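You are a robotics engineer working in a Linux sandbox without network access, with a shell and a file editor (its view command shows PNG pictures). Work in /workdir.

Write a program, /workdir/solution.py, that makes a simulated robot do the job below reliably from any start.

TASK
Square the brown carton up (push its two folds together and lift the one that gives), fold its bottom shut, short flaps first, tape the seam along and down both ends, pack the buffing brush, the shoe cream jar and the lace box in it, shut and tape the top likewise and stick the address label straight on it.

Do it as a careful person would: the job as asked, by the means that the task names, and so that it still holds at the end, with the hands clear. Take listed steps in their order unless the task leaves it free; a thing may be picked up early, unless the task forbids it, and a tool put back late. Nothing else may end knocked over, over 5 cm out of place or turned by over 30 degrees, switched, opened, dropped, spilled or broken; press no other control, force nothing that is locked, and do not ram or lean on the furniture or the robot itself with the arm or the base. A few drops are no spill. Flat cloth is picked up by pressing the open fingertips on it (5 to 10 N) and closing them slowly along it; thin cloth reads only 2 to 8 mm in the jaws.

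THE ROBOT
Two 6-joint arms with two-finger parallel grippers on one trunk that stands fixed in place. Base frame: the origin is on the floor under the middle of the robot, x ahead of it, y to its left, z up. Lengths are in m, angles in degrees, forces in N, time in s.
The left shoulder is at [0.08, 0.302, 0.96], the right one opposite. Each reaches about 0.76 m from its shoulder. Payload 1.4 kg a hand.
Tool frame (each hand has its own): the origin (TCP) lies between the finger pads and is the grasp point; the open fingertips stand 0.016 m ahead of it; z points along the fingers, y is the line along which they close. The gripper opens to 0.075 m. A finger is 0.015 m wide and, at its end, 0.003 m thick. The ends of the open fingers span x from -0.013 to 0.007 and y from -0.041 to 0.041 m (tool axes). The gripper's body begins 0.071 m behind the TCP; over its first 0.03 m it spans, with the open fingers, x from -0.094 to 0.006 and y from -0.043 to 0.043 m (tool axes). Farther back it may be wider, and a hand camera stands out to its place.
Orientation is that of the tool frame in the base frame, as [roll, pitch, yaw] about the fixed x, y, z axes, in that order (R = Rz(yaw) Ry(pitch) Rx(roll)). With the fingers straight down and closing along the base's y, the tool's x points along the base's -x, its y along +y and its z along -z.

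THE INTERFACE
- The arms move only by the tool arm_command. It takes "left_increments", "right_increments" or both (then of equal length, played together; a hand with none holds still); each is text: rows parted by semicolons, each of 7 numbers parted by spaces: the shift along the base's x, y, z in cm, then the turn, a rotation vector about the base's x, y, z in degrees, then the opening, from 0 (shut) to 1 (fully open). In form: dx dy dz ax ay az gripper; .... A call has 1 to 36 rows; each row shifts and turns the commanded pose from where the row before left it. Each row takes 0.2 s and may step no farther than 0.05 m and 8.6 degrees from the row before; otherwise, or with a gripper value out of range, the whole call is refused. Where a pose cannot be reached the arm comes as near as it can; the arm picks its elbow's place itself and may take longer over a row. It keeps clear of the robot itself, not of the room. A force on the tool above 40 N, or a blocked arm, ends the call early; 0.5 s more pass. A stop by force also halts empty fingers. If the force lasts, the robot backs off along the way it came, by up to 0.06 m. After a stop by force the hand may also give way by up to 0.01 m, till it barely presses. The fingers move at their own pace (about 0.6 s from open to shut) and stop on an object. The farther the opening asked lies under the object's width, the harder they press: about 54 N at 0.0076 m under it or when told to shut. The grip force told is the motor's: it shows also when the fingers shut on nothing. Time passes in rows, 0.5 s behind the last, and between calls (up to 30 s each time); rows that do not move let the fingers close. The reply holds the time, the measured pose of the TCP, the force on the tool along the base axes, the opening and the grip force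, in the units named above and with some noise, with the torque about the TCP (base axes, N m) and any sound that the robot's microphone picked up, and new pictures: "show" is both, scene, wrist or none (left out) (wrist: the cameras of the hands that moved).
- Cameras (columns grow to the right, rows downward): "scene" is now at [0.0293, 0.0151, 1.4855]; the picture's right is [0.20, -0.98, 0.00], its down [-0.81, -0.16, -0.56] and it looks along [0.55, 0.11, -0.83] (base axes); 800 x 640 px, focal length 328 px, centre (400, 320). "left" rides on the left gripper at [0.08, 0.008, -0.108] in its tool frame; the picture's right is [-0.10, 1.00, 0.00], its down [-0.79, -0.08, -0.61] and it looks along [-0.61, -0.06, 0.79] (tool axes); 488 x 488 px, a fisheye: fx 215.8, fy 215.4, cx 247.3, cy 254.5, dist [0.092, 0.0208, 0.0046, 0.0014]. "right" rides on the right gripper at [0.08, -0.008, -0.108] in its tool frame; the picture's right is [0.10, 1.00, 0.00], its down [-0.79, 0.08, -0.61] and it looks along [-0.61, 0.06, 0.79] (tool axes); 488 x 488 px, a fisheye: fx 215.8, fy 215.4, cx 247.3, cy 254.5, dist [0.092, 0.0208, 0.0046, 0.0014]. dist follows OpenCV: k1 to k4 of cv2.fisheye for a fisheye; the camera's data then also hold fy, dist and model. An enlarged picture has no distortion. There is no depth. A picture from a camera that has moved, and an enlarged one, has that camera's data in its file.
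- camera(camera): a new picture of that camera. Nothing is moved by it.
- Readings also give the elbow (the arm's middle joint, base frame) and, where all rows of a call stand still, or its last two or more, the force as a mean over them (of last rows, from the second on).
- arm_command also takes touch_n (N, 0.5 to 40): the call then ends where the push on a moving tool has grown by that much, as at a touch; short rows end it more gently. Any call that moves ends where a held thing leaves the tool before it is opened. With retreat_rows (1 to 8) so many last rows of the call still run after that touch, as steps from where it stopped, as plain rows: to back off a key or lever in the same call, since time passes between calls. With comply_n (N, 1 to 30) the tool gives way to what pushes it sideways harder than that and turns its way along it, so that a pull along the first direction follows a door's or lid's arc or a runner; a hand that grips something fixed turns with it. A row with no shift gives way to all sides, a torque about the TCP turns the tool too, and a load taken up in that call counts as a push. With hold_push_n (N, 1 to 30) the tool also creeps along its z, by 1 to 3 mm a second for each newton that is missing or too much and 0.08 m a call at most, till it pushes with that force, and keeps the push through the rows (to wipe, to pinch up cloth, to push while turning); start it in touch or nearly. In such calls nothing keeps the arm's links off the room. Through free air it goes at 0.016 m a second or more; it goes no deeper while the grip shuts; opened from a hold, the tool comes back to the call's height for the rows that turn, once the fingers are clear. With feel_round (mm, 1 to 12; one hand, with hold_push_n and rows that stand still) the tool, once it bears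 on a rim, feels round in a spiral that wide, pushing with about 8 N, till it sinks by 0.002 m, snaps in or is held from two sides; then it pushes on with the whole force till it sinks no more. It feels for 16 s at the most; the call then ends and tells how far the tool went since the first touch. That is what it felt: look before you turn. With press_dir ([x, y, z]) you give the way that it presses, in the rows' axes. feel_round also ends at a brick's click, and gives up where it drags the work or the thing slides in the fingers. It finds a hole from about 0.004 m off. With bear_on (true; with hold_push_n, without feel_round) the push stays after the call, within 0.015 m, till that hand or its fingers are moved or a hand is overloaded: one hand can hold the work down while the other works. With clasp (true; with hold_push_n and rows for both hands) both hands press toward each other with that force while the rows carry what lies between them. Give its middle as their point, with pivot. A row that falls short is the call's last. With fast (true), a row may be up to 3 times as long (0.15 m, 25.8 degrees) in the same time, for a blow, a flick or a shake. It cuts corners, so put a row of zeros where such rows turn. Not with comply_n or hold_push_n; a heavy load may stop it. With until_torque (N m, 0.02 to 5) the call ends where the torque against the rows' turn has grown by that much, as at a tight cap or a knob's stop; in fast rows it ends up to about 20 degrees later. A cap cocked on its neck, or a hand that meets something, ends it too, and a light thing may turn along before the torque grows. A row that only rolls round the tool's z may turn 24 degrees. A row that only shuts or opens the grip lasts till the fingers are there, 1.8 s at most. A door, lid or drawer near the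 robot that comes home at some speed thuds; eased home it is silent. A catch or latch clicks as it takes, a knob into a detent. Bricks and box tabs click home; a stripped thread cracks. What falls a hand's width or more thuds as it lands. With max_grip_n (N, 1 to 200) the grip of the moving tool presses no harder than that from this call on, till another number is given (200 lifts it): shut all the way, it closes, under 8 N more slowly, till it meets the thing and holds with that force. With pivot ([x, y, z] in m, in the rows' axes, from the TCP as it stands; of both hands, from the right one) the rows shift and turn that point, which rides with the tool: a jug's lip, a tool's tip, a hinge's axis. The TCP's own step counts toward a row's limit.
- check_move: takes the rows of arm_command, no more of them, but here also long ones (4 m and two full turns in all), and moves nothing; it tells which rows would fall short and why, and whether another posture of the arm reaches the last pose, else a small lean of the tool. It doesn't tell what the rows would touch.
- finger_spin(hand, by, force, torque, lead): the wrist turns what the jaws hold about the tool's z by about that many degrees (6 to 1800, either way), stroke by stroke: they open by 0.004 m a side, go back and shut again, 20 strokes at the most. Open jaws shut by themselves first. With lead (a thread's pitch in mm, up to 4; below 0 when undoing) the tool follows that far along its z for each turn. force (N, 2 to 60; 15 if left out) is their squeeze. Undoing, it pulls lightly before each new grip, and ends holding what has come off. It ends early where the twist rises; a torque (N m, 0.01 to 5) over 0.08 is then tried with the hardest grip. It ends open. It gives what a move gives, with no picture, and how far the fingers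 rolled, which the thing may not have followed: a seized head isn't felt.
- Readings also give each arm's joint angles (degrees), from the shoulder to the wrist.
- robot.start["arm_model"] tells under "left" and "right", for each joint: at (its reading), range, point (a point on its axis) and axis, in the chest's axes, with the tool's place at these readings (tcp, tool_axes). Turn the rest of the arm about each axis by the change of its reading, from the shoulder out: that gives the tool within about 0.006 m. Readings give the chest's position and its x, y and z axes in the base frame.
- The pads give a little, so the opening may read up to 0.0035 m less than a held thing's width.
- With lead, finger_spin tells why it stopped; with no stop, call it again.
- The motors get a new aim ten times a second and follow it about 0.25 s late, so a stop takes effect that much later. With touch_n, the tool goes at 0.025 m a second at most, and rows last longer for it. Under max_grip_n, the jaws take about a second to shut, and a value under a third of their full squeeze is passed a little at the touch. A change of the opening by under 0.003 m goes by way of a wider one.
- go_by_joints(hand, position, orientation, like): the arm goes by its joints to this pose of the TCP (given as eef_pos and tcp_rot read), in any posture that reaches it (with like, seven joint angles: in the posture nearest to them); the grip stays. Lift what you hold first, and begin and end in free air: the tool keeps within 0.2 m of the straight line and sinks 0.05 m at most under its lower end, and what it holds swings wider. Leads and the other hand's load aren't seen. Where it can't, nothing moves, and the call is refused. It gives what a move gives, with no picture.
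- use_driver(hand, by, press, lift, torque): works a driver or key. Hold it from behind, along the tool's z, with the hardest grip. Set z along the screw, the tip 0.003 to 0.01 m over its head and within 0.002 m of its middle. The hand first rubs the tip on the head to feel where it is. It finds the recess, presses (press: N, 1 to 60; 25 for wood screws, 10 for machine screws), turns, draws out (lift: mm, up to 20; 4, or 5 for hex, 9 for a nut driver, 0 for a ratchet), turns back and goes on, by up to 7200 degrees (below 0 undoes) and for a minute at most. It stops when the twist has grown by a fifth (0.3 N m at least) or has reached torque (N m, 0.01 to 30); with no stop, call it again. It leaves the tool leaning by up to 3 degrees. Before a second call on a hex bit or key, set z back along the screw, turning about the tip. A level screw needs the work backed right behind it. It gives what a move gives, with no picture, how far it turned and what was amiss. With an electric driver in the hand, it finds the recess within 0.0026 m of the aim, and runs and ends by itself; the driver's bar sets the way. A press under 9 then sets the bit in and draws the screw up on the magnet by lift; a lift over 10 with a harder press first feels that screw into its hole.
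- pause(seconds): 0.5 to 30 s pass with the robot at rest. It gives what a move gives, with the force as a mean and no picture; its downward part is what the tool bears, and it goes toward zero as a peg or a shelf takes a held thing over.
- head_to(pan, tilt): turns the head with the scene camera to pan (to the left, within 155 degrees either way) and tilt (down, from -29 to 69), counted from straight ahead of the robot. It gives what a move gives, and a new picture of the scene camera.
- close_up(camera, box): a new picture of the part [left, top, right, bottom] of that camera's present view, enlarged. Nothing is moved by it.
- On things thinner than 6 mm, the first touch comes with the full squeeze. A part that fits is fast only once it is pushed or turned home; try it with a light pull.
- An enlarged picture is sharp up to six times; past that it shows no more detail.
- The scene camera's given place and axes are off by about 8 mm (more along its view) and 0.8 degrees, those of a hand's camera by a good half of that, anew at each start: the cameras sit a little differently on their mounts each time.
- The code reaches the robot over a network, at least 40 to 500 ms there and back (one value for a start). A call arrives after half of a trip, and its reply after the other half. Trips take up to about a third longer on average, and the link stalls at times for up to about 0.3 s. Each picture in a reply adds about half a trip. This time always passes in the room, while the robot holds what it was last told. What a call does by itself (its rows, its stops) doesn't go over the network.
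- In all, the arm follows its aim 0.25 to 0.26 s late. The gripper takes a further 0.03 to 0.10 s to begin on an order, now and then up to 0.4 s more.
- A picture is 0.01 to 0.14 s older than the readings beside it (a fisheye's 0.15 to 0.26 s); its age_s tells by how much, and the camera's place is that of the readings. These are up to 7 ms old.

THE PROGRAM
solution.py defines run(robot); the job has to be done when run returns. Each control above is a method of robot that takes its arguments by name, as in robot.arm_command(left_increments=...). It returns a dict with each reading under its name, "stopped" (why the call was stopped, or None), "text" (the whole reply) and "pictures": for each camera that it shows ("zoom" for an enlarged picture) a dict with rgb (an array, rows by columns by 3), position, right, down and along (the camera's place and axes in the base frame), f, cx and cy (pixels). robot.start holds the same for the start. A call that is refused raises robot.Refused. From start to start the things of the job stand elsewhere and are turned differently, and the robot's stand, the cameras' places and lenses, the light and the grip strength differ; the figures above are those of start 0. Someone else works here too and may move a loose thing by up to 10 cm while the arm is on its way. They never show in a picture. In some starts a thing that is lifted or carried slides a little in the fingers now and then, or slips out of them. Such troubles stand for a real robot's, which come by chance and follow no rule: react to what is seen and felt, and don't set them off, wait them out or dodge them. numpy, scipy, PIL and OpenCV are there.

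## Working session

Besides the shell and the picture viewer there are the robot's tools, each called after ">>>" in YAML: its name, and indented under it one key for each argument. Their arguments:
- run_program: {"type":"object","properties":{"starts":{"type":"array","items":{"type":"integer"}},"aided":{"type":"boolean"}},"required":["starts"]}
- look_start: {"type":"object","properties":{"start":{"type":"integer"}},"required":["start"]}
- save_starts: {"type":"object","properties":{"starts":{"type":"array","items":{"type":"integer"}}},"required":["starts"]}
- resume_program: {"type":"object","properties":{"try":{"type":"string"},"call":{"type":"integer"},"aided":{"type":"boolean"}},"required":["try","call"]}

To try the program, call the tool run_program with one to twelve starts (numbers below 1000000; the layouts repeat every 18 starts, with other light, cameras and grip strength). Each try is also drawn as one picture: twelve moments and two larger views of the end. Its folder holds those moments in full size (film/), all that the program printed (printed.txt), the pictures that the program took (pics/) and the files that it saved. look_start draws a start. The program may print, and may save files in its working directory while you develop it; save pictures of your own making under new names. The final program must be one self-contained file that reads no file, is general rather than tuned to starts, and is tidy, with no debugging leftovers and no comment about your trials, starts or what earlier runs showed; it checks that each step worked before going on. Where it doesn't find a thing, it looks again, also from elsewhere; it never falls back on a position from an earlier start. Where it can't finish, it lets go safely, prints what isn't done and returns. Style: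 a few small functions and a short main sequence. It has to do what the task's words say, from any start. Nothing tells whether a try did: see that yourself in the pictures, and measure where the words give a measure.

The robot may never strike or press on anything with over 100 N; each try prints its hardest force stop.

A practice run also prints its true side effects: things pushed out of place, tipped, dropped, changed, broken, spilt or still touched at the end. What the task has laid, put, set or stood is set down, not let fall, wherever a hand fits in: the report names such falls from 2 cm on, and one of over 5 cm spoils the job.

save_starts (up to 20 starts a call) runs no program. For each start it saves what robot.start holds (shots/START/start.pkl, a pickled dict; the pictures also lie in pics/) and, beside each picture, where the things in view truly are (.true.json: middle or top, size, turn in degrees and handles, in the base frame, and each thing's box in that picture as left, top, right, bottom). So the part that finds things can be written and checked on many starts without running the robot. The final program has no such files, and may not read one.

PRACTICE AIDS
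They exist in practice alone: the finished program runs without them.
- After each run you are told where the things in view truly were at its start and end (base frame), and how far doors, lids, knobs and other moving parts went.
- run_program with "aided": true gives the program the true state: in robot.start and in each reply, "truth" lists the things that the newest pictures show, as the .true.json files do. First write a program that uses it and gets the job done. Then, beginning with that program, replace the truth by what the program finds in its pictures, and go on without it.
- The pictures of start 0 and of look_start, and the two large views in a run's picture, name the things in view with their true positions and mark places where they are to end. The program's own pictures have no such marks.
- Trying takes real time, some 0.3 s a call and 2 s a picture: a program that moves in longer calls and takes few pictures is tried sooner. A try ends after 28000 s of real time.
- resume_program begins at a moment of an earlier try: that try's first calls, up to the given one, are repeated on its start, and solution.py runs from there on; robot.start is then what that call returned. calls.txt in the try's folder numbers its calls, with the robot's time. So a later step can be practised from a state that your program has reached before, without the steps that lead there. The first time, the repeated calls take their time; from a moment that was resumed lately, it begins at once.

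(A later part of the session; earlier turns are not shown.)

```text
truly, at the start (base frame, m): buffing brush middle [0.319, 0.203, 0.757], turned 94.0 degrees; brown carton inside top [0.392, 0.01, 0.818], turned -90.0 degrees; shoe cream jar middle [0.343, -0.495, 0.76], turned -158.0 degrees; lace box middle [0.373, 0.331, 0.752], turned 157.0 degrees; address label middle [0.532, 0.235, 0.815], turned -90.0 degrees; brown carton back bottom flap middle [0.348, -0.14, 0.751], turned to 0.0 degrees (shut 90.0, open 0.0); brown carton back wall middle [0.437, -0.14, 0.751], turned to 178.0 degrees (shut 90.0, open 0.0); brown carton front bottom flap middle [0.348, 0.01, 0.742], turned to 0.0 degrees (shut 90.0, open 0.0); brown carton left bottom flap middle [0.352, 0.045, 0.748], turned to 0.0 degrees (shut 90.0, open 0.0); brown carton left wall middle [0.437, 0.045, 0.748], turned to 2.0 degrees (shut 90.0, open 0.0); brown carton back top flap middle [0.526, -0.14, 0.751], turned to 0.0 degrees (shut 90.0, open 0.0); brown carton front top flap middle [0.526, 0.01, 0.742], turned to 0.0 degrees (shut 90.0, open 0.0); brown carton left top flap middle [0.522, 0.045, 0.748], turned to 0.0 degrees (shut 90.0, open 0.0); red tape gun middle [0.461, -0.351, 0.769], turned 10.0 degrees; label feeder middle [0.558, 0.235, 0.777], turned -90.0 degrees
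truly, at the end (base frame, m): brown carton middle [0.447, -0.052, 0.792], turned -93.0 degrees; lace box middle [0.355, -0.11, 0.759], turned 88.0 degrees; address label middle [0.334, -0.046, 0.845], turned 177.0 degrees; brown carton right wall middle [0.363, -0.16, 0.792], turned to 89.6 degrees (shut 90.0, open 0.0); brown carton right top flap middle [0.365, -0.122, 0.839], turned to 90.0 degrees (shut 90.0, open 0.0); red tape gun middle [0.465, -0.353, 0.769], turned 10.0 degrees; brown carton back top flap middle [0.331, -0.046, 0.843], turned to 90.1 degrees (shut 90.0, open 0.0); brown carton front top flap middle [0.409, -0.05, 0.843], turned to 90.3 degrees (shut 90.0, open 0.0); brown carton left wall middle [0.377, 0.063, 0.792], turned to 89.6 degrees (shut 90.0, open 0.0); label feeder middle [0.558, 0.235, 0.777], turned -90.0 degrees; brown carton back wall middle [0.293, -0.044, 0.792], turned to 90.4 degrees (shut 90.0, open 0.0); brown carton left top flap middle [0.375, 0.025, 0.838], turned to 91.3 degrees (shut 90.0, open 0.0); brown carton back bottom flap middle [0.331, -0.046, 0.742], turned to 90.0 degrees (shut 90.0, open 0.0); brown carton front bottom flap middle [0.409, -0.05, 0.742], turned to 90.0 degrees (shut 90.0, open 0.0)
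truly, parts that move: brown carton back bottom flap turns from 90 (shut) to 0 (open) degrees: 0 at the start, -1.5 to 90.4 on the way, 90 at the end; brown carton back wall turns from 90 (shut) to 0 (open) degrees: 178 at the start, 45 to 178 on the way, 90.4 at the end; brown carton front bottom flap turns from 90 (shut) to 0 (open) degrees: 0 at the start, -1.4 to 90.5 on the way, 90 at the end; brown carton left bottom flap turns from 90 (shut) to 0 (open) degrees: 0 at the start, 0 to 144.3 on the way, 89.7 at the end; brown carton left wall turns from 90 (shut) to 0 (open) degrees: 2 at the start, 2 to 135 on the way, 89.6 at the end; brown carton back top flap turns from 90 (shut) to 0 (open) degrees: 0 at the start, -1.5 to 90.5 on the way, 90.1 at the end; brown carton front top flap turns from 90 (shut) to 0 (open) degrees: 0 at the start, -0.2 to 90.5 on the way, 90.3 at the end; brown carton left top flap turns from 90 (shut) to 0 (open) degrees: 0 at the start, -1.5 to 150.8 on the way, 91.3 at the end
The carton is packed, taped and labelled.

start 172: the program ran to its end; ended at 1191 s after 694 calls; force stops 0; side effects: none; picture: runs/103_start172/film.png
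truly, at the start (base frame, m): brown carton middle [0.387, 0.01, 0.742], turned -90.0 degrees; buffing brush middle [0.268, 0.209, 0.757], turned -34.0 degrees; brown carton inside top [0.342, 0.01, 0.818], turned -90.0 degrees; shoe cream jar middle [0.354, -0.534, 0.76], turned 30.0 degrees; lace box middle [0.381, 0.361, 0.752], turned -94.0 degrees; address label middle [0.482, 0.235, 0.815], turned -90.0 degrees; brown carton back bottom flap middle [0.298, -0.14, 0.751], turned to 0.0 degrees (shut 90.0, open 0.0); brown carton back wall middle [0.387, -0.14, 0.751], turned to 178.0 degrees (shut 90.0, open 0.0); brown carton front bottom flap middle [0.298, 0.01, 0.742], turned to 0.0 degrees (shut 90.0, open 0.0); brown carton left bottom flap middle [0.302, 0.045, 0.748], turned to 0.0 degrees (shut 90.0, open 0.0); label feeder middle [0.508, 0.235, 0.777], turned -90.0 degrees; brown carton left wall middle [0.387, 0.045, 0.748], turned to 2.0 degrees (shut 90.0, open 0.0); brown carton back top flap middle [0.476, -0.14, 0.751], turned to 0.0 degrees (shut 90.0, open 0.0); brown carton front top flap middle [0.476, 0.01, 0.742], turned to 0.0 degrees (shut 90.0, open 0.0); brown carton left top flap middle [0.472, 0.045, 0.748], turned to 0.0 degrees (shut 90.0, open 0.0); red tape gun middle [0.411, -0.351, 0.769], turned 10.0 degrees
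truly, at the end (base frame, m): brown carton middle [0.456, -0.052, 0.792], turned -94.0 degrees; lace box middle [0.363, -0.103, 0.759], turned 88.0 degrees; address label middle [0.345, -0.044, 0.846], turned 176.0 degrees; red tape gun middle [0.412, -0.351, 0.769], turned 9.0 degrees; brown carton right wall middle [0.371, -0.157, 0.792], turned to 91.1 degrees (shut 90.0, open 0.0); brown carton right top flap middle [0.375, -0.119, 0.839], turned to 90.8 degrees (shut 90.0, open 0.0); label feeder middle [0.508, 0.235, 0.777], turned -90.0 degrees; brown carton back top flap middle [0.341, -0.041, 0.843], turned to 90.2 degrees (shut 90.0, open 0.0); brown carton front top flap middle [0.418, -0.049, 0.843], turned to 90.3 degrees (shut 90.0, open 0.0); brown carton left wall middle [0.388, 0.066, 0.792], turned to 91.1 degrees (shut 90.0, open 0.0); brown carton left top flap middle [0.384, 0.028, 0.838], turned to 91.2 degrees (shut 90.0, open 0.0); brown carton back wall middle [0.303, -0.038, 0.792], turned to 88.9 degrees (shut 90.0, open 0.0)
truly, parts that move: brown carton back bottom flap turns from 90 (shut) to 0 (open) degrees: 0 at the start, -1.5 to 90.3 on the way, 90 at the end; brown carton back wall turns from 90 (shut) to 0 (open) degrees: 178 at the start, 45 to 178 on the way, 88.9 at the end; brown carton front bottom flap turns from 90 (shut) to 0 (open) degrees: 0 at the start, -1.2 to 90.4 on the way, 90 at the end; brown carton left bottom flap turns from 90 (shut) to 0 (open) degrees: 0 at the start, 0 to 135.7 on the way, 89.7 at the end; brown carton left wall turns from 90 (shut) to 0 (open) degrees: 2 at the start, 2 to 135 on the way, 91.1 at the end; brown carton back top flap turns from 90 (shut) to 0 (open) degrees: 0 at the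 start, -6.5 to 90.5 on the way, 90.2 at the end; brown carton front top flap turns from 90 (shut) to 0 (open) degrees: 0 at the start, -0.2 to 90.3 on the way, 90.3 at the end; brown carton left top flap turns from 90 (shut) to 0 (open) degrees: 0 at the start, -1.5 to 150.6 on the way, 91.2 at the end
The carton is packed, taped and labelled.

start 173: the program ran to its end; ended at 1141 s after 674 calls; force stops 0; side effects: none; picture: runs/103_start173/film.png
truly, at the start (base frame, m): buffing brush middle [0.362, 0.168, 0.757], turned -159.0 degrees; brown carton inside top [0.342, 0.01, 0.818], turned -90.0 degrees; shoe cream jar middle [0.352, -0.515, 0.76], turned 86.0 degrees; lace box middle [0.29, 0.372, 0.752], turned 67.0 degrees; address label middle [0.482, 0.235, 0.815], turned -90.0 degrees; brown carton back bottom flap middle [0.298, -0.14, 0.751], turned to 0.0 degrees (shut 90.0, open 0.0); brown carton front bottom flap middle [0.298, 0.01, 0.742], turned to 0.0 degrees (shut 90.0, open 0.0); brown carton left bottom flap middle [0.302, 0.045, 0.748], turned to 0.0 degrees (shut 90.0, open 0.0); brown carton left wall middle [0.387, 0.045, 0.748], turned to 2.0 degrees (shut 90.0, open 0.0); brown carton back wall middle [0.387, -0.14, 0.751], turned to 178.0 degrees (shut 90.0, open 0.0); label feeder middle [0.508, 0.235, 0.777], turned -90.0 degrees; brown carton left top flap middle [0.472, 0.045, 0.748], turned to 0.0 degrees (shut 90.0, open 0.0); brown carton back top flap middle [0.476, -0.14, 0.751], turned to 0.0 degrees (shut 90.0, open 0.0); brown carton front top flap middle [0.476, 0.01, 0.742], turned to 0.0 degrees (shut 90.0, open 0.0); red tape gun middle [0.411, -0.351, 0.769], turned 10.0 degrees
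truly, at the end (base frame, m): brown carton middle [0.437, -0.049, 0.792], turned -93.0 degrees; lace box middle [0.346, -0.105, 0.759], turned -94.0 degrees; address label middle [0.326, -0.038, 0.845], turned 177.0 degrees; red tape gun middle [0.409, -0.353, 0.769], turned 9.0 degrees; brown carton right wall middle [0.354, -0.156, 0.792], turned to 89.6 degrees (shut 90.0, open 0.0); brown carton right top flap middle [0.356, -0.118, 0.839], turned to 89.9 degrees (shut 90.0, open 0.0); label feeder middle [0.508, 0.235, 0.777], turned -90.0 degrees; brown carton back top flap middle [0.322, -0.043, 0.843], turned to 90.2 degrees (shut 90.0, open 0.0); brown carton left wall middle [0.367, 0.067, 0.792], turned to 89.6 degrees (shut 90.0, open 0.0); brown carton front top flap middle [0.399, -0.046, 0.843], turned to 90.3 degrees (shut 90.0, open 0.0); brown carton left top flap middle [0.365, 0.029, 0.838], turned to 91.0 degrees (shut 90.0, open 0.0); brown carton back wall middle [0.284, -0.041, 0.792], turned to 90.4 degrees (shut 90.0, open 0.0)
truly, parts that move: brown carton back bottom flap turns from 90 (shut) to 0 (open) degrees: 0 at the start, -1.5 to 90.3 on the way, 90 at the end; brown carton front bottom flap turns from 90 (shut) to 0 (open) degrees: 0 at the start, -0.7 to 90.4 on the way, 90 at the end; brown carton left bottom flap turns from 90 (shut) to 0 (open) degrees: 0 at the start, 0 to 149.1 on the way, 89.7 at the end; brown carton left wall turns from 90 (shut) to 0 (open) degrees: 2 at the start, 2 to 135 on the way, 89.6 at the end; brown carton back wall turns from 90 (shut) to 0 (open) degrees: 178 at the start, 45 to 178 on the way, 90.4 at the end; brown carton left top flap turns from 90 (shut) to 0 (open) degrees: 0 at the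 start, -1.2 to 150.2 on the way, 91 at the end; brown carton back top flap turns from 90 (shut) to 0 (open) degrees: 0 at the start, -4.5 to 90.5 on the way, 90.2 at the end; brown carton front top flap turns from 90 (shut) to 0 (open) degrees: 0 at the start, -0.4 to 90.4 on the way, 90.3 at the end
The carton is packed, taped and labelled.

start 174: the program ran to its end; ended at 1371 s after 704 calls; force stops 0; side effects: none; picture: runs/103_start174/film.png
truly, at the start (base frame, m): brown carton middle [0.387, 0.06, 0.742], turned -90.0 degrees; buffing brush middle [0.393, 0.254, 0.757], turned 100.0 degrees; brown carton inside top [0.342, 0.06, 0.818], turned -90.0 degrees; shoe cream jar middle [0.425, -0.432, 0.76], turned 83.0 degrees; lace box middle [0.283, 0.348, 0.752], turned 100.0 degrees; address label middle [0.482, 0.285, 0.815], turned -90.0 degrees; brown carton back bottom flap middle [0.298, -0.09, 0.751], turned to 0.0 degrees (shut 90.0, open 0.0); brown carton left bottom flap middle [0.302, 0.095, 0.748], turned to 0.0 degrees (shut 90.0, open 0.0); brown carton left wall middle [0.387, 0.095, 0.748], turned to 2.0 degrees (shut 90.0, open 0.0); label feeder middle [0.508, 0.285, 0.777], turned -90.0 degrees; brown carton back wall middle [0.387, -0.09, 0.751], turned to 178.0 degrees (shut 90.0, open 0.0); brown carton front bottom flap middle [0.298, 0.06, 0.742], turned to 0.0 degrees (shut 90.0, open 0.0); brown carton left top flap middle [0.472, 0.095, 0.748], turned to 0.0 degrees (shut 90.0, open 0.0); brown carton front top flap middle [0.476, 0.06, 0.742], turned to 0.0 degrees (shut 90.0, open 0.0); brown carton back top flap middle [0.476, -0.09, 0.751], turned to 0.0 degrees (shut 90.0, open 0.0);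 red tape gun middle [0.411, -0.301, 0.769], turned 10.0 degrees
truly, at the end (base frame, m): brown carton middle [0.442, -0.055, 0.792], turned -94.0 degrees; lace box middle [0.352, -0.109, 0.759], turned 85.0 degrees; address label middle [0.329, -0.049, 0.845], turned 177.0 degrees; red tape gun middle [0.415, -0.307, 0.769], turned 9.0 degrees; brown carton right top flap middle [0.361, -0.124, 0.839], turned to 89.9 degrees (shut 90.0, open 0.0); brown carton right wall middle [0.358, -0.162, 0.792], turned to 89.5 degrees (shut 90.0, open 0.0); label feeder middle [0.508, 0.285, 0.777], turned -90.0 degrees; brown carton back top flap middle [0.327, -0.048, 0.843], turned to 90.1 degrees (shut 90.0, open 0.0); brown carton front top flap middle [0.404, -0.052, 0.843], turned to 90.2 degrees (shut 90.0, open 0.0); brown carton left wall middle [0.373, 0.061, 0.792], turned to 89.5 degrees (shut 90.0, open 0.0); brown carton back wall middle [0.289, -0.046, 0.792], turned to 90.5 degrees (shut 90.0, open 0.0); brown carton left top flap middle [0.371, 0.023, 0.839], turned to 90.2 degrees (shut 90.0, open 0.0)
truly, parts that move: brown carton back bottom flap turns from 90 (shut) to 0 (open) degrees: 0 at the start, -1.5 to 90.3 on the way, 90 at the end; brown carton left bottom flap turns from 90 (shut) to 0 (open) degrees: 0 at the start, 0 to 147.4 on the way, 89.7 at the end; brown carton left wall turns from 90 (shut) to 0 (open) degrees: 2 at the start, 2 to 135 on the way, 89.5 at the end; brown carton back wall turns from 90 (shut) to 0 (open) degrees: 178 at the start, 45 to 178 on the way, 90.5 at the end; brown carton front bottom flap turns from 90 (shut) to 0 (open) degrees: 0 at the start, -1.6 to 90.4 on the way, 90 at the end; brown carton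 left top flap turns from 90 (shut) to 0 (open) degrees: 0 at the start, -0.2 to 149 on the way, 90.2 at the end; brown carton front top flap turns from 90 (shut) to 0 (open) degrees: 0 at the start, 0 to 90.4 on the way, 90.2 at the end; brown carton back top flap turns from 90 (shut) to 0 (open) degrees: 0 at the start, -1.5 to 90.6 on the way, 90.1 at the end
The carton is packed, taped and labelled.

start 175: the program ran to its end; ended at 437 s after 265 calls; force stops 0; side effects: none; picture: runs/103_start175/film.png
truly, at the start (base frame, m): buffing brush middle [0.346, 0.162, 0.757], turned 52.0 degrees; brown carton inside top [0.35, -0.024, 0.818], turned -93.0 degrees; shoe cream jar middle [0.3, -0.527, 0.76], turned -60.0 degrees; lace box middle [0.329, 0.315, 0.752], turned 134.0 degrees; address label middle [0.496, 0.193, 0.815], turned -94.0 degrees; brown carton back bottom flap middle [0.298, -0.171, 0.751], turned to 0.0 degrees (shut 90.0, open 0.0); brown carton left bottom flap middle [0.311, 0.013, 0.748], turned to 0.0 degrees (shut 90.0, open 0.0); brown carton front bottom flap middle [0.306, -0.022, 0.742], turned to 0.0 degrees (shut 90.0, open 0.0); brown carton back wall middle [0.387, -0.176, 0.751], turned to 178.0 degrees (shut 90.0, open 0.0); brown carton left wall middle [0.396, 0.009, 0.748], turned to 2.0 degrees (shut 90.0, open 0.0); brown carton back top flap middle [0.475, -0.181, 0.751], turned to 0.0 degrees (shut 90.0, open 0.0); brown carton front top flap middle [0.483, -0.031, 0.742], turned to 0.0 degrees (shut 90.0, open 0.0); brown carton left top flap middle [0.481, 0.004, 0.748], turned to 0.0 degrees (shut 90.0, open 0.0); label feeder middle [0.522, 0.191, 0.777], turned -94.0 degrees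; red tape gun middle [0.443, -0.365, 0.769], turned 15.0 degrees
truly, at the end (base frame, m): buffing brush middle [0.251, 0.114, 0.76], turned 31.0 degrees; brown carton inside top [0.35, -0.024, 0.819], turned -93.0 degrees; shoe cream jar middle [0.3, -0.527, 0.76], turned -60.0 degrees; lace box middle [0.329, 0.315, 0.752], turned 134.0 degrees; address label middle [0.496, 0.193, 0.815], turned -94.0 degrees; brown carton back bottom flap middle [0.298, -0.171, 0.751], turned to 0.0 degrees (shut 90.0, open 0.0); brown carton back wall middle [0.387, -0.176, 0.751], turned to 178.0 degrees (shut 90.0, open 0.0); brown carton back top flap middle [0.475, -0.181, 0.751], turned to 0.0 degrees (shut 90.0, open 0.0); red tape gun middle [0.493, -0.479, 0.769], turned -105.0 degrees; label feeder middle [0.522, 0.191, 0.777], turned -94.0 degrees; brown carton front bottom flap middle [0.306, -0.022, 0.742], turned to -0.2 degrees (shut 90.0, open 0.0); brown carton left bottom flap middle [0.312, 0.013, 0.748], turned to 0.5 degrees (shut 90.0, open 0.0); brown carton left wall middle [0.396, 0.009, 0.748], turned to 2.0 degrees (shut 90.0, open 0.0); brown carton front top flap middle [0.483, -0.031, 0.742], turned to 0.0 degrees (shut 90.0, open 0.0); brown carton left top flap middle [0.481, 0.004, 0.748], turned to 0.0 degrees (shut 90.0, open 0.0)
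truly, parts that move: brown carton back bottom flap turns from 90 (shut) to 0 (open) degrees: 0 at the start, 0 to 0 on the way, 0 at the end; brown carton left bottom flap turns from 90 (shut) to 0 (open) degrees: 0 at the start, 0 to 0.5 on the way, 0.5 at the end; brown carton front bottom flap turns from 90 (shut) to 0 (open) degrees: 0 at the start, -0.2 to 0 on the way, -0.2 at the end; brown carton back wall turns from 90 (shut) to 0 (open) degrees: 178 at the start, 178 to 178 on the way, 178 at the end; brown carton left wall turns from 90 (shut) to 0 (open) degrees: 2 at the start, 2 to 2 on the way, 2 at the end; brown carton back top flap turns from 90 (shut) to 0 (open) degrees: 0 at the start, 0 to 0 on the way, 0 at the end; brown carton front top flap turns from 90 (shut) to 0 (open) degrees: 0 at the start, 0 to 0 on the way, 0 at the end; brown carton left top flap turns from 90 (shut) to 0 (open) degrees: 0 at the start, 0 to 0 on the way, 0 at the end
Trouble: stopped in row 2 (left hand): the held thing left the tool; the commanded pose is now the measured one.
Trouble: the buffing brush is not between the fingers.
Trouble: the buffing brush is not between the fingers.
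Trouble: the buffing brush is not between the fingers.
Trouble: the buffing brush is not between the fingers.
Trouble: the buffing brush cannot be picked up.
Trouble: a pose was out of reach.
Trouble: a pose was out of reach.
Not done: make room on the left; square the carton up; stand it bottom up; true it up for folding; fold the left short flap of the bottom; fold the right short flap of the bottom; fold the long flaps of the bottom; tape the bottom; turn it straight; lay it on its side; stand it upright; true it up for packing; pack the buffing brush; pack the shoe cream jar; pack the lace box; fold the left short flap of the top; fold the right short flap of the top; fold the long flaps of the top; tape the top; stick the label on; put the tape gun back

start 176: the program ran to its end; ended at 1383 s after 723 calls; force stops 0; side effects: none; picture: runs/103_start176/film.png
truly, at the start (base frame, m): buffing brush middle [0.392, 0.166, 0.757], turned -3.0 degrees; brown carton inside top [0.372, -0.023, 0.818], turned -85.0 degrees; shoe cream jar middle [0.402, -0.534, 0.76], turned -166.0 degrees; lace box middle [0.396, 0.291, 0.752], turned 132.0 degrees; address label middle [0.518, 0.237, 0.815], turned -98.0 degrees; brown carton left bottom flap middle [0.329, 0.009, 0.748], turned to 0.0 degrees (shut 90.0, open 0.0); brown carton left wall middle [0.413, 0.016, 0.748], turned to 2.0 degrees (shut 90.0, open 0.0); brown carton front bottom flap middle [0.328, -0.027, 0.742], turned to 0.0 degrees (shut 90.0, open 0.0); brown carton back bottom flap middle [0.341, -0.176, 0.751], turned to 0.0 degrees (shut 90.0, open 0.0); brown carton left top flap middle [0.498, 0.023, 0.748], turned to 0.0 degrees (shut 90.0, open 0.0); label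 feeder middle [0.543, 0.233, 0.777], turned -98.0 degrees; brown carton front top flap middle [0.505, -0.012, 0.742], turned to 0.0 degrees (shut 90.0, open 0.0); brown carton back wall middle [0.429, -0.169, 0.751], turned to 178.0 degrees (shut 90.0, open 0.0); brown carton back top flap middle [0.518, -0.161, 0.751], turned to 0.0 degrees (shut 90.0, open 0.0)
truly, at the end (base frame, m): brown carton middle [0.471, -0.058, 0.792], turned -95.0 degrees; lace box middle [0.375, -0.112, 0.759], turned 87.0 degrees; address label middle [0.358, -0.046, 0.845], turned 175.0 degrees; brown carton right wall middle [0.385, -0.165, 0.792], turned to 88.3 degrees (shut 90.0, open 0.0); brown carton right top flap middle [0.387, -0.127, 0.838], turned to 92.0 degrees (shut 90.0, open 0.0); brown carton back top flap middle [0.355, -0.053, 0.843], turned to 90.3 degrees (shut 90.0, open 0.0); label feeder middle [0.543, 0.233, 0.777], turned -98.0 degrees; brown carton left wall middle [0.403, 0.058, 0.792], turned to 88.3 degrees (shut 90.0, open 0.0); brown carton back wall middle [0.317, -0.05, 0.792], turned to 91.7 degrees (shut 90.0, open 0.0); brown carton front top flap middle [0.433, -0.055, 0.843], turned to 90.3 degrees (shut 90.0, open 0.0); brown carton left top flap middle [0.401, 0.02, 0.838], turned to 91.8 degrees (shut 90.0, open 0.0); red tape gun middle [0.557, -0.382, 0.769], turned 8.0 degrees
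truly, parts that move: brown carton left bottom flap turns from 90 (shut) to 0 (open) degrees: 0 at the start, 0 to 143.1 on the way, 89.7 at the end; brown carton left wall turns from 90 (shut) to 0 (open) degrees: 2 at the start, 2 to 135 on the way, 88.3 at the end; brown carton front bottom flap turns from 90 (shut) to 0 (open) degrees: 0 at the start, -0.5 to 90.5 on the way, 90 at the end; brown carton back bottom flap turns from 90 (shut) to 0 (open) degrees: 0 at the start, -1.5 to 90.4 on the way, 90 at the end; brown carton left top flap turns from 90 (shut) to 0 (open) degrees: 0 at the start, -1.5 to 151.3 on the way, 91.8 at the end; brown carton front top flap turns from 90 (shut) to 0 (open) degrees: 0 at the start, -0.2 to 90.5 on the way, 90.3 at the end; brown carton back wall turns from 90 (shut) to 0 (open) degrees: 178 at the start, 45 to 178 on the way, 91.7 at the end; brown carton back top flap turns from 90 (shut) to 0 (open) degrees: 0 at the start, -0.8 to 90.6 on the way, 90.3 at the end
The carton is packed, taped and labelled.

start 177: the program ran to its end; ended at 1227 s after 696 calls; force stops 0; side effects: none; picture: runs/103_start177/film.png
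truly, at the start (base frame, m): brown carton middle [0.463, 0.07, 0.742], turned -26.0 degrees; buffing brush middle [0.447, 0.332, 0.757], turned 1.0 degrees; brown carton inside top [0.444, 0.03, 0.818], turned -26.0 degrees; shoe cream jar middle [0.499, -0.302, 0.76], turned 28.0 degrees; lace box middle [0.495, 0.421, 0.752], turned -110.0 degrees; address label middle [0.639, 0.336, 0.815], turned -112.0 degrees; brown carton left bottom flap middle [0.395, 0.009, 0.748], turned to 0.0 degrees (shut 90.0, open 0.0); brown carton front bottom flap middle [0.425, -0.01, 0.742], turned to 0.0 degrees (shut 90.0, open 0.0); brown carton left wall middle [0.431, 0.086, 0.748], turned to 2.0 degrees (shut 90.0, open 0.0); red tape gun middle [0.5, -0.176, 0.769], turned 4.0 degrees; brown carton left top flap middle [0.468, 0.162, 0.748], turned to 0.0 degrees (shut 90.0, open 0.0); brown carton back bottom flap middle [0.56, -0.074, 0.751], turned to 0.0 degrees (shut 90.0, open 0.0); brown carton front top flap middle [0.501, 0.151, 0.742], turned to 0.0 degrees (shut 90.0, open 0.0); brown carton back wall middle [0.598, 0.006, 0.751], turned to 178.0 degrees (shut 90.0, open 0.0); brown carton back top flap middle [0.637, 0.086, 0.751], turned to 0.0 degrees (shut 90.0, open 0.0)
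truly, at the end (base frame, m): brown carton middle [0.478, 0.06, 0.792], turned -90.0 degrees; lace box middle [0.389, 0.0, 0.759], turned 88.0 degrees; address label middle [0.362, 0.059, 0.845], turned -180.0 degrees; brown carton left top flap middle [0.401, 0.134, 0.837], turned to 93.0 degrees (shut 90.0, open 0.0); brown carton back top flap middle [0.362, 0.059, 0.843], turned to 90.2 degrees (shut 90.0, open 0.0); brown carton front top flap middle [0.439, 0.06, 0.843], turned to 90.3 degrees (shut 90.0, open 0.0); brown carton back wall middle [0.324, 0.059, 0.792], turned to 90.5 degrees (shut 90.0, open 0.0); red tape gun middle [0.5, -0.178, 0.769], turned 3.0 degrees; brown carton right wall middle [0.401, -0.052, 0.792], turned to 89.5 degrees (shut 90.0, open 0.0); brown carton right top flap middle [0.4, -0.014, 0.839], turned to 90.0 degrees (shut 90.0, open 0.0); label feeder middle [0.663, 0.326, 0.777], turned -112.0 degrees
truly, parts that move: brown carton left bottom flap turns from 90 (shut) to 0 (open) degrees: 0 at the start, 0 to 146.6 on the way, 89.7 at the end; brown carton front bottom flap turns from 90 (shut) to 0 (open) degrees: 0 at the start, -1.1 to 90.4 on the way, 90 at the end; brown carton left wall turns from 90 (shut) to 0 (open) degrees: 2 at the start, 2 to 135 on the way, 89.5 at the end; brown carton left top flap turns from 90 (shut) to 0 (open) degrees: 0 at the start, 0 to 153.4 on the way, 93 at the end; brown carton back bottom flap turns from 90 (shut) to 0 (open) degrees: 0 at the start, -1.5 to 90.3 on the way, 90 at the end; brown carton front top flap turns from 90 (shut) to 0 (open) degrees: 0 at the start, -0.2 to 90.5 on the way, 90.3 at the end; brown carton back wall turns from 90 (shut) to 0 (open) degrees: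 178 at the start, 45 to 178 on the way, 90.5 at the end; brown carton back top flap turns from 90 (shut) to 0 (open) degrees: 0 at the start, -2.3 to 90.6 on the way, 90.2 at the end
The carton is packed, taped and labelled.

start 178: the program ran to its end; ended at 1345 s after 672 calls; force stops 0; side effects: none; picture: runs/103_start178/film.png
truly, at the start (base frame, m): buffing brush middle [0.403, 0.205, 0.757], turned -44.0 degrees; brown carton inside top [0.432, 0.004, 0.818], turned -89.0 degrees; shoe cream jar middle [0.326, -0.48, 0.76], turned -180.0 degrees; lace box middle [0.409, 0.343, 0.752], turned -25.0 degrees; address label middle [0.574, 0.214, 0.815], turned -77.0 degrees; brown carton back bottom flap middle [0.391, -0.147, 0.751], turned to 0.0 degrees (shut 90.0, open 0.0); brown carton front bottom flap middle [0.388, 0.003, 0.742], turned to 0.0 degrees (shut 90.0, open 0.0); brown carton back wall middle [0.48, -0.145, 0.751], turned to 178.0 degrees (shut 90.0, open 0.0); brown carton left bottom flap middle [0.391, 0.038, 0.748], turned to 0.0 degrees (shut 90.0, open 0.0); red tape gun middle [0.439, -0.327, 0.769], turned 10.0 degrees; brown carton left wall middle [0.476, 0.04, 0.748], turned to 2.0 degrees (shut 90.0, open 0.0); brown carton back top flap middle [0.568, -0.144, 0.751], turned to 0.0 degrees (shut 90.0, open 0.0); brown carton front top flap middle [0.566, 0.006, 0.742], turned to 0.0 degrees (shut 90.0, open 0.0); brown carton left top flap middle [0.561, 0.041, 0.748], turned to 0.0 degrees (shut 90.0, open 0.0); label feeder middle [0.599, 0.22, 0.777], turned -77.0 degrees
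truly, at the end (base frame, m): brown carton middle [0.436, -0.043, 0.792], turned -92.0 degrees; lace box middle [0.345, -0.105, 0.759], turned -91.0 degrees; address label middle [0.325, -0.04, 0.845], turned 178.0 degrees; brown carton right wall middle [0.355, -0.155, 0.792], turned to 87.4 degrees (shut 90.0, open 0.0); brown carton right top flap middle [0.355, -0.117, 0.839], turned to 90.8 degrees (shut 90.0, open 0.0); red tape gun middle [0.442, -0.329, 0.769], turned 9.0 degrees; brown carton back top flap middle [0.32, -0.045, 0.843], turned to 90.0 degrees (shut 90.0, open 0.0); brown carton left wall middle [0.363, 0.068, 0.792], turned to 87.4 degrees (shut 90.0, open 0.0); brown carton front top flap middle [0.398, -0.042, 0.843], turned to 90.2 degrees (shut 90.0, open 0.0); brown carton left top flap middle [0.363, 0.03, 0.839], turned to 89.9 degrees (shut 90.0, open 0.0); brown carton back wall middle [0.282, -0.044, 0.792], turned to 92.6 degrees (shut 90.0, open 0.0); brown carton back bottom flap middle [0.32, -0.045, 0.742], turned to 90.0 degrees (shut 90.0, open 0.0); label feeder middle [0.599, 0.22, 0.777], turned -77.0 degrees; brown carton front bottom flap middle [0.398, -0.042, 0.742], turned to 90.0 degrees (shut 90.0, open 0.0)
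truly, parts that move: brown carton back bottom flap turns from 90 (shut) to 0 (open) degrees: 0 at the start, -1.5 to 90.3 on the way, 90 at the end; brown carton front bottom flap turns from 90 (shut) to 0 (open) degrees: 0 at the start, -0.8 to 90.4 on the way, 90 at the end; brown carton back wall turns from 90 (shut) to 0 (open) degrees: 178 at the start, 45 to 178 on the way, 92.6 at the end; brown carton left bottom flap turns from 90 (shut) to 0 (open) degrees: 0 at the start, 0 to 145.7 on the way, 89.7 at the end; brown carton left wall turns from 90 (shut) to 0 (open) degrees: 2 at the start, 2 to 135 on the way, 87.4 at the end; brown carton back top flap turns from 90 (shut) to 0 (open) degrees: 0 at the start, -0.7 to 90.4 on the way, 90 at the end; brown carton front top flap turns from 90 (shut) to 0 (open) degrees: 0 at the start, -0.8 to 90.3 on the way, 90.2 at the end; brown carton left top flap turns from 90 (shut) to 0 (open) degrees: 0 at the start, -1.2 to 138.9 on the way, 89.9 at the end
The carton is packed, taped and labelled.

start 179: the program ran to its end; ended at 1241 s after 712 calls; force stops 0; side effects: none; picture: runs/103_start179/film.png
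truly, at the start (base frame, m): brown carton middle [0.386, 0.05, 0.742], turned -85.0 degrees; buffing brush middle [0.378, 0.246, 0.757], turned -26.0 degrees; brown carton inside top [0.342, 0.046, 0.818], turned -85.0 degrees; shoe cream jar middle [0.492, -0.419, 0.76], turned -149.0 degrees; lace box middle [0.432, 0.375, 0.752], turned 83.0 degrees; address label middle [0.54, 0.295, 0.815], turned -59.0 degrees; brown carton back bottom flap middle [0.312, -0.108, 0.751], turned to 0.0 degrees (shut 90.0, open 0.0); brown carton front bottom flap middle [0.298, 0.042, 0.742], turned to 0.0 degrees (shut 90.0, open 0.0); brown carton left bottom flap middle [0.298, 0.077, 0.748], turned to 0.0 degrees (shut 90.0, open 0.0); brown carton back wall middle [0.4, -0.099, 0.751], turned to 178.0 degrees (shut 90.0, open 0.0); brown carton left wall middle [0.383, 0.085, 0.748], turned to 2.0 degrees (shut 90.0, open 0.0); brown carton back top flap middle [0.489, -0.091, 0.751], turned to 0.0 degrees (shut 90.0, open 0.0); brown carton front top flap middle [0.475, 0.058, 0.742], turned to 0.0 degrees (shut 90.0, open 0.0); brown carton left top flap middle [0.467, 0.093, 0.748], turned to 0.0 degrees (shut 90.0, open 0.0); red tape gun middle [0.428, -0.277, 0.769], turned 8.0 degrees; label feeder middle [0.562, 0.309, 0.777], turned -59.0 degrees
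truly, at the end (base frame, m): brown carton middle [0.445, -0.041, 0.792], turned -93.0 degrees; lace box middle [0.35, -0.101, 0.759], turned -93.0 degrees; address label middle [0.333, -0.033, 0.845], turned 174.0 degrees; red tape gun middle [0.433, -0.275, 0.769], turned 8.0 degrees; brown carton right wall middle [0.362, -0.15, 0.792], turned to 89.0 degrees (shut 90.0, open 0.0); brown carton right top flap middle [0.364, -0.112, 0.838], turned to 92.5 degrees (shut 90.0, open 0.0); brown carton back top flap middle [0.329, -0.038, 0.843], turned to 90.3 degrees (shut 90.0, open 0.0); brown carton left wall middle [0.373, 0.074, 0.792], turned to 89.0 degrees (shut 90.0, open 0.0); brown carton left top flap middle [0.372, 0.035, 0.839], turned to 90.9 degrees (shut 90.0, open 0.0); label feeder middle [0.562, 0.309, 0.777], turned -59.0 degrees; brown carton front top flap middle [0.406, -0.039, 0.843], turned to 90.4 degrees (shut 90.0, open 0.0); brown carton back wall middle [0.291, -0.036, 0.792], turned to 91.0 degrees (shut 90.0, open 0.0)
truly, parts that move: brown carton back bottom flap turns from 90 (shut) to 0 (open) degrees: 0 at the start, -1.5 to 90.4 on the way, 90 at the end; brown carton front bottom flap turns from 90 (shut) to 0 (open) degrees: 0 at the start, -0.6 to 90.4 on the way, 90 at the end; brown carton left bottom flap turns from 90 (shut) to 0 (open) degrees: 0 at the start, 0 to 140.9 on the way, 89.7 at the end; brown carton back wall turns from 90 (shut) to 0 (open) degrees: 178 at the start, 45 to 178 on the way, 91 at the end; brown carton left wall turns from 90 (shut) to 0 (open) degrees: 2 at the start, 2 to 135 on the way, 89 at the end; brown carton back top flap turns from 90 (shut) to 0 (open) degrees: 0 at the start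, -1.4 to 90.7 on the way, 90.3 at the end; brown carton front top flap turns from 90 (shut) to 0 (open) degrees: 0 at the start, -0.1 to 90.6 on the way, 90.4 at the end; brown carton left top flap turns from 90 (shut) to 0 (open) degrees: 0 at the start, -0.5 to 147.5 on the way, 90.9 at the end
The carton is packed, taped and labelled.
```

```bash
cd /workdir; ls runs/103_start175 runs/103_start175/film; ls runs/103_start175/pics | wc -l; cat runs/103_start175/printed.txt; sed -n 1,120p runs/103_start175/calls.txt | cut -c1-170
```

```text
runs/103_start175:
calls.txt
film
film.png
pics
printed.txt
solution.py

runs/103_start175/film:
00_0s.png
01_25s.png
02_43s.png
03_66s.png
04_95s.png
05_121s.png
06_143s.png
07_191s.png
08_240s.png
09_303s.png
10_357s.png
11_437s.png
126
Trouble: stopped in row 2 (left hand): the held thing left the tool; the commanded pose is now the measured one.
Trouble: the buffing brush is not between the fingers.
Trouble: the buffing brush is not between the fingers.
Trouble: the buffing brush is not between the fingers.
Trouble: the buffing brush is not between the fingers.
Trouble: the buffing brush cannot be picked up.
Trouble: a pose was out of reach.
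Trouble: a pose was out of reach.
Not done: make room on the left; square the carton up; stand it bottom up; true it up for folding; fold the left short flap of the bottom; fold the right short flap of the bottom; fold the long flaps of the bottom; tape the bottom; turn it straight; lay it on its side; stand it upright; true it up for packing; pack the buffing brush; pack the shoe cream jar; pack the lace box; fold the left short flap of the top; fold the right short flap of the top; fold the long flaps of the top; tape the top; stick the label on; put the tape gun back
1 1.1 s pause
2 2.3 s pause
3 5.0 s arm_command
4 8.8 s arm_command
5 10.2 s head_to
6 10.5 s close_up
7 10.8 s close_up
8 11.1 s close_up
9 14.9 s arm_command
10 20.2 s arm_command
11 21.4 s pause
12 21.6 s camera
13 24.2 s arm_command
14 25.4 s pause
15 25.6 s camera
16 29.4 s arm_command
17 30.6 s pause
18 30.9 s camera
19 33.1 s arm_command
20 34.3 s pause
21 34.6 s camera
22 38.0 s arm_command
23 39.2 s pause
24 39.4 s camera
25 42.0 s arm_command
26 43.2 s pause
27 43.5 s camera
28 46.8 s arm_command
29 48.0 s pause
30 48.2 s camera
31 52.6 s arm_command
32 53.8 s pause
33 54.0 s camera
34 56.2 s arm_command
35 57.4 s pause
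36 57.6 s camera
37 60.0 s arm_command
38 61.2 s pause
39 61.4 s camera
40 64.8 s arm_command
41 66.0 s pause
42 66.1 s camera
43 67.9 s arm_command
44 69.2 s pause
45 69.4 s camera
46 72.0 s arm_command
47 73.2 s pause
48 73.4 s camera
49 76.8 s arm_command
50 78.1 s pause
51 78.3 s camera
52 81.8 s arm_command
53 85.5 s arm_command
54 89.2 s arm_command
55 94.5 s arm_command
56 95.7 s pause
57 95.9 s camera
58 98.5 s arm_command
59 99.7 s pause
60 99.9 s camera
61 103.7 s arm_command
62 104.9 s pause
63 105.0 s camera
64 107.2 s arm_command
65 108.5 s pause
66 108.7 s camera
67 112.1 s arm_command
68 113.4 s pause
69 113.6 s camera
70 116.2 s arm_command
71 117.4 s pause
72 117.6 s camera
73 121.0 s arm_command
74 122.2 s pause
75 122.5 s camera
76 126.7 s arm_command
77 127.9 s pause
78 128.1 s camera
79 130.3 s arm_command
80 131.5 s pause
81 131.7 s camera
82 134.1 s arm_command
83 135.3 s pause
84 135.5 s camera
85 138.9 s arm_command
86 140.1 s pause
87 140.3 s camera
88 142.2 s arm_command
89 143.4 s pause
90 143.6 s camera
91 146.2 s arm_command
92 147.3 s pause
93 147.5 s camera
94 150.9 s arm_command
95 152.1 s pause
96 152.3 s camera
97 155.7 s arm_command
98 159.4 s arm_command
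99 169.3 s close_up
100 169.7 s close_up
101 170.1 s close_up
102 170.7 s close_up
103 171.2 s close_up
104 171.7 s close_up
105 172.2 s close_up
106 172.6 s close_up
107 176.6 s arm_command
108 180.3 s arm_command
109 180.6 s close_up
110 184.4 s arm_command
111 185.6 s arm_command
112 187.4 s arm_command
113 188.3 s arm_command
114 189.5 s pause
115 189.7 s camera
116 191.4 s arm_command
117 192.3 s arm_command
118 193.9 s arm_command
119 195.2 s pause
120 196.9 s arm_command
```

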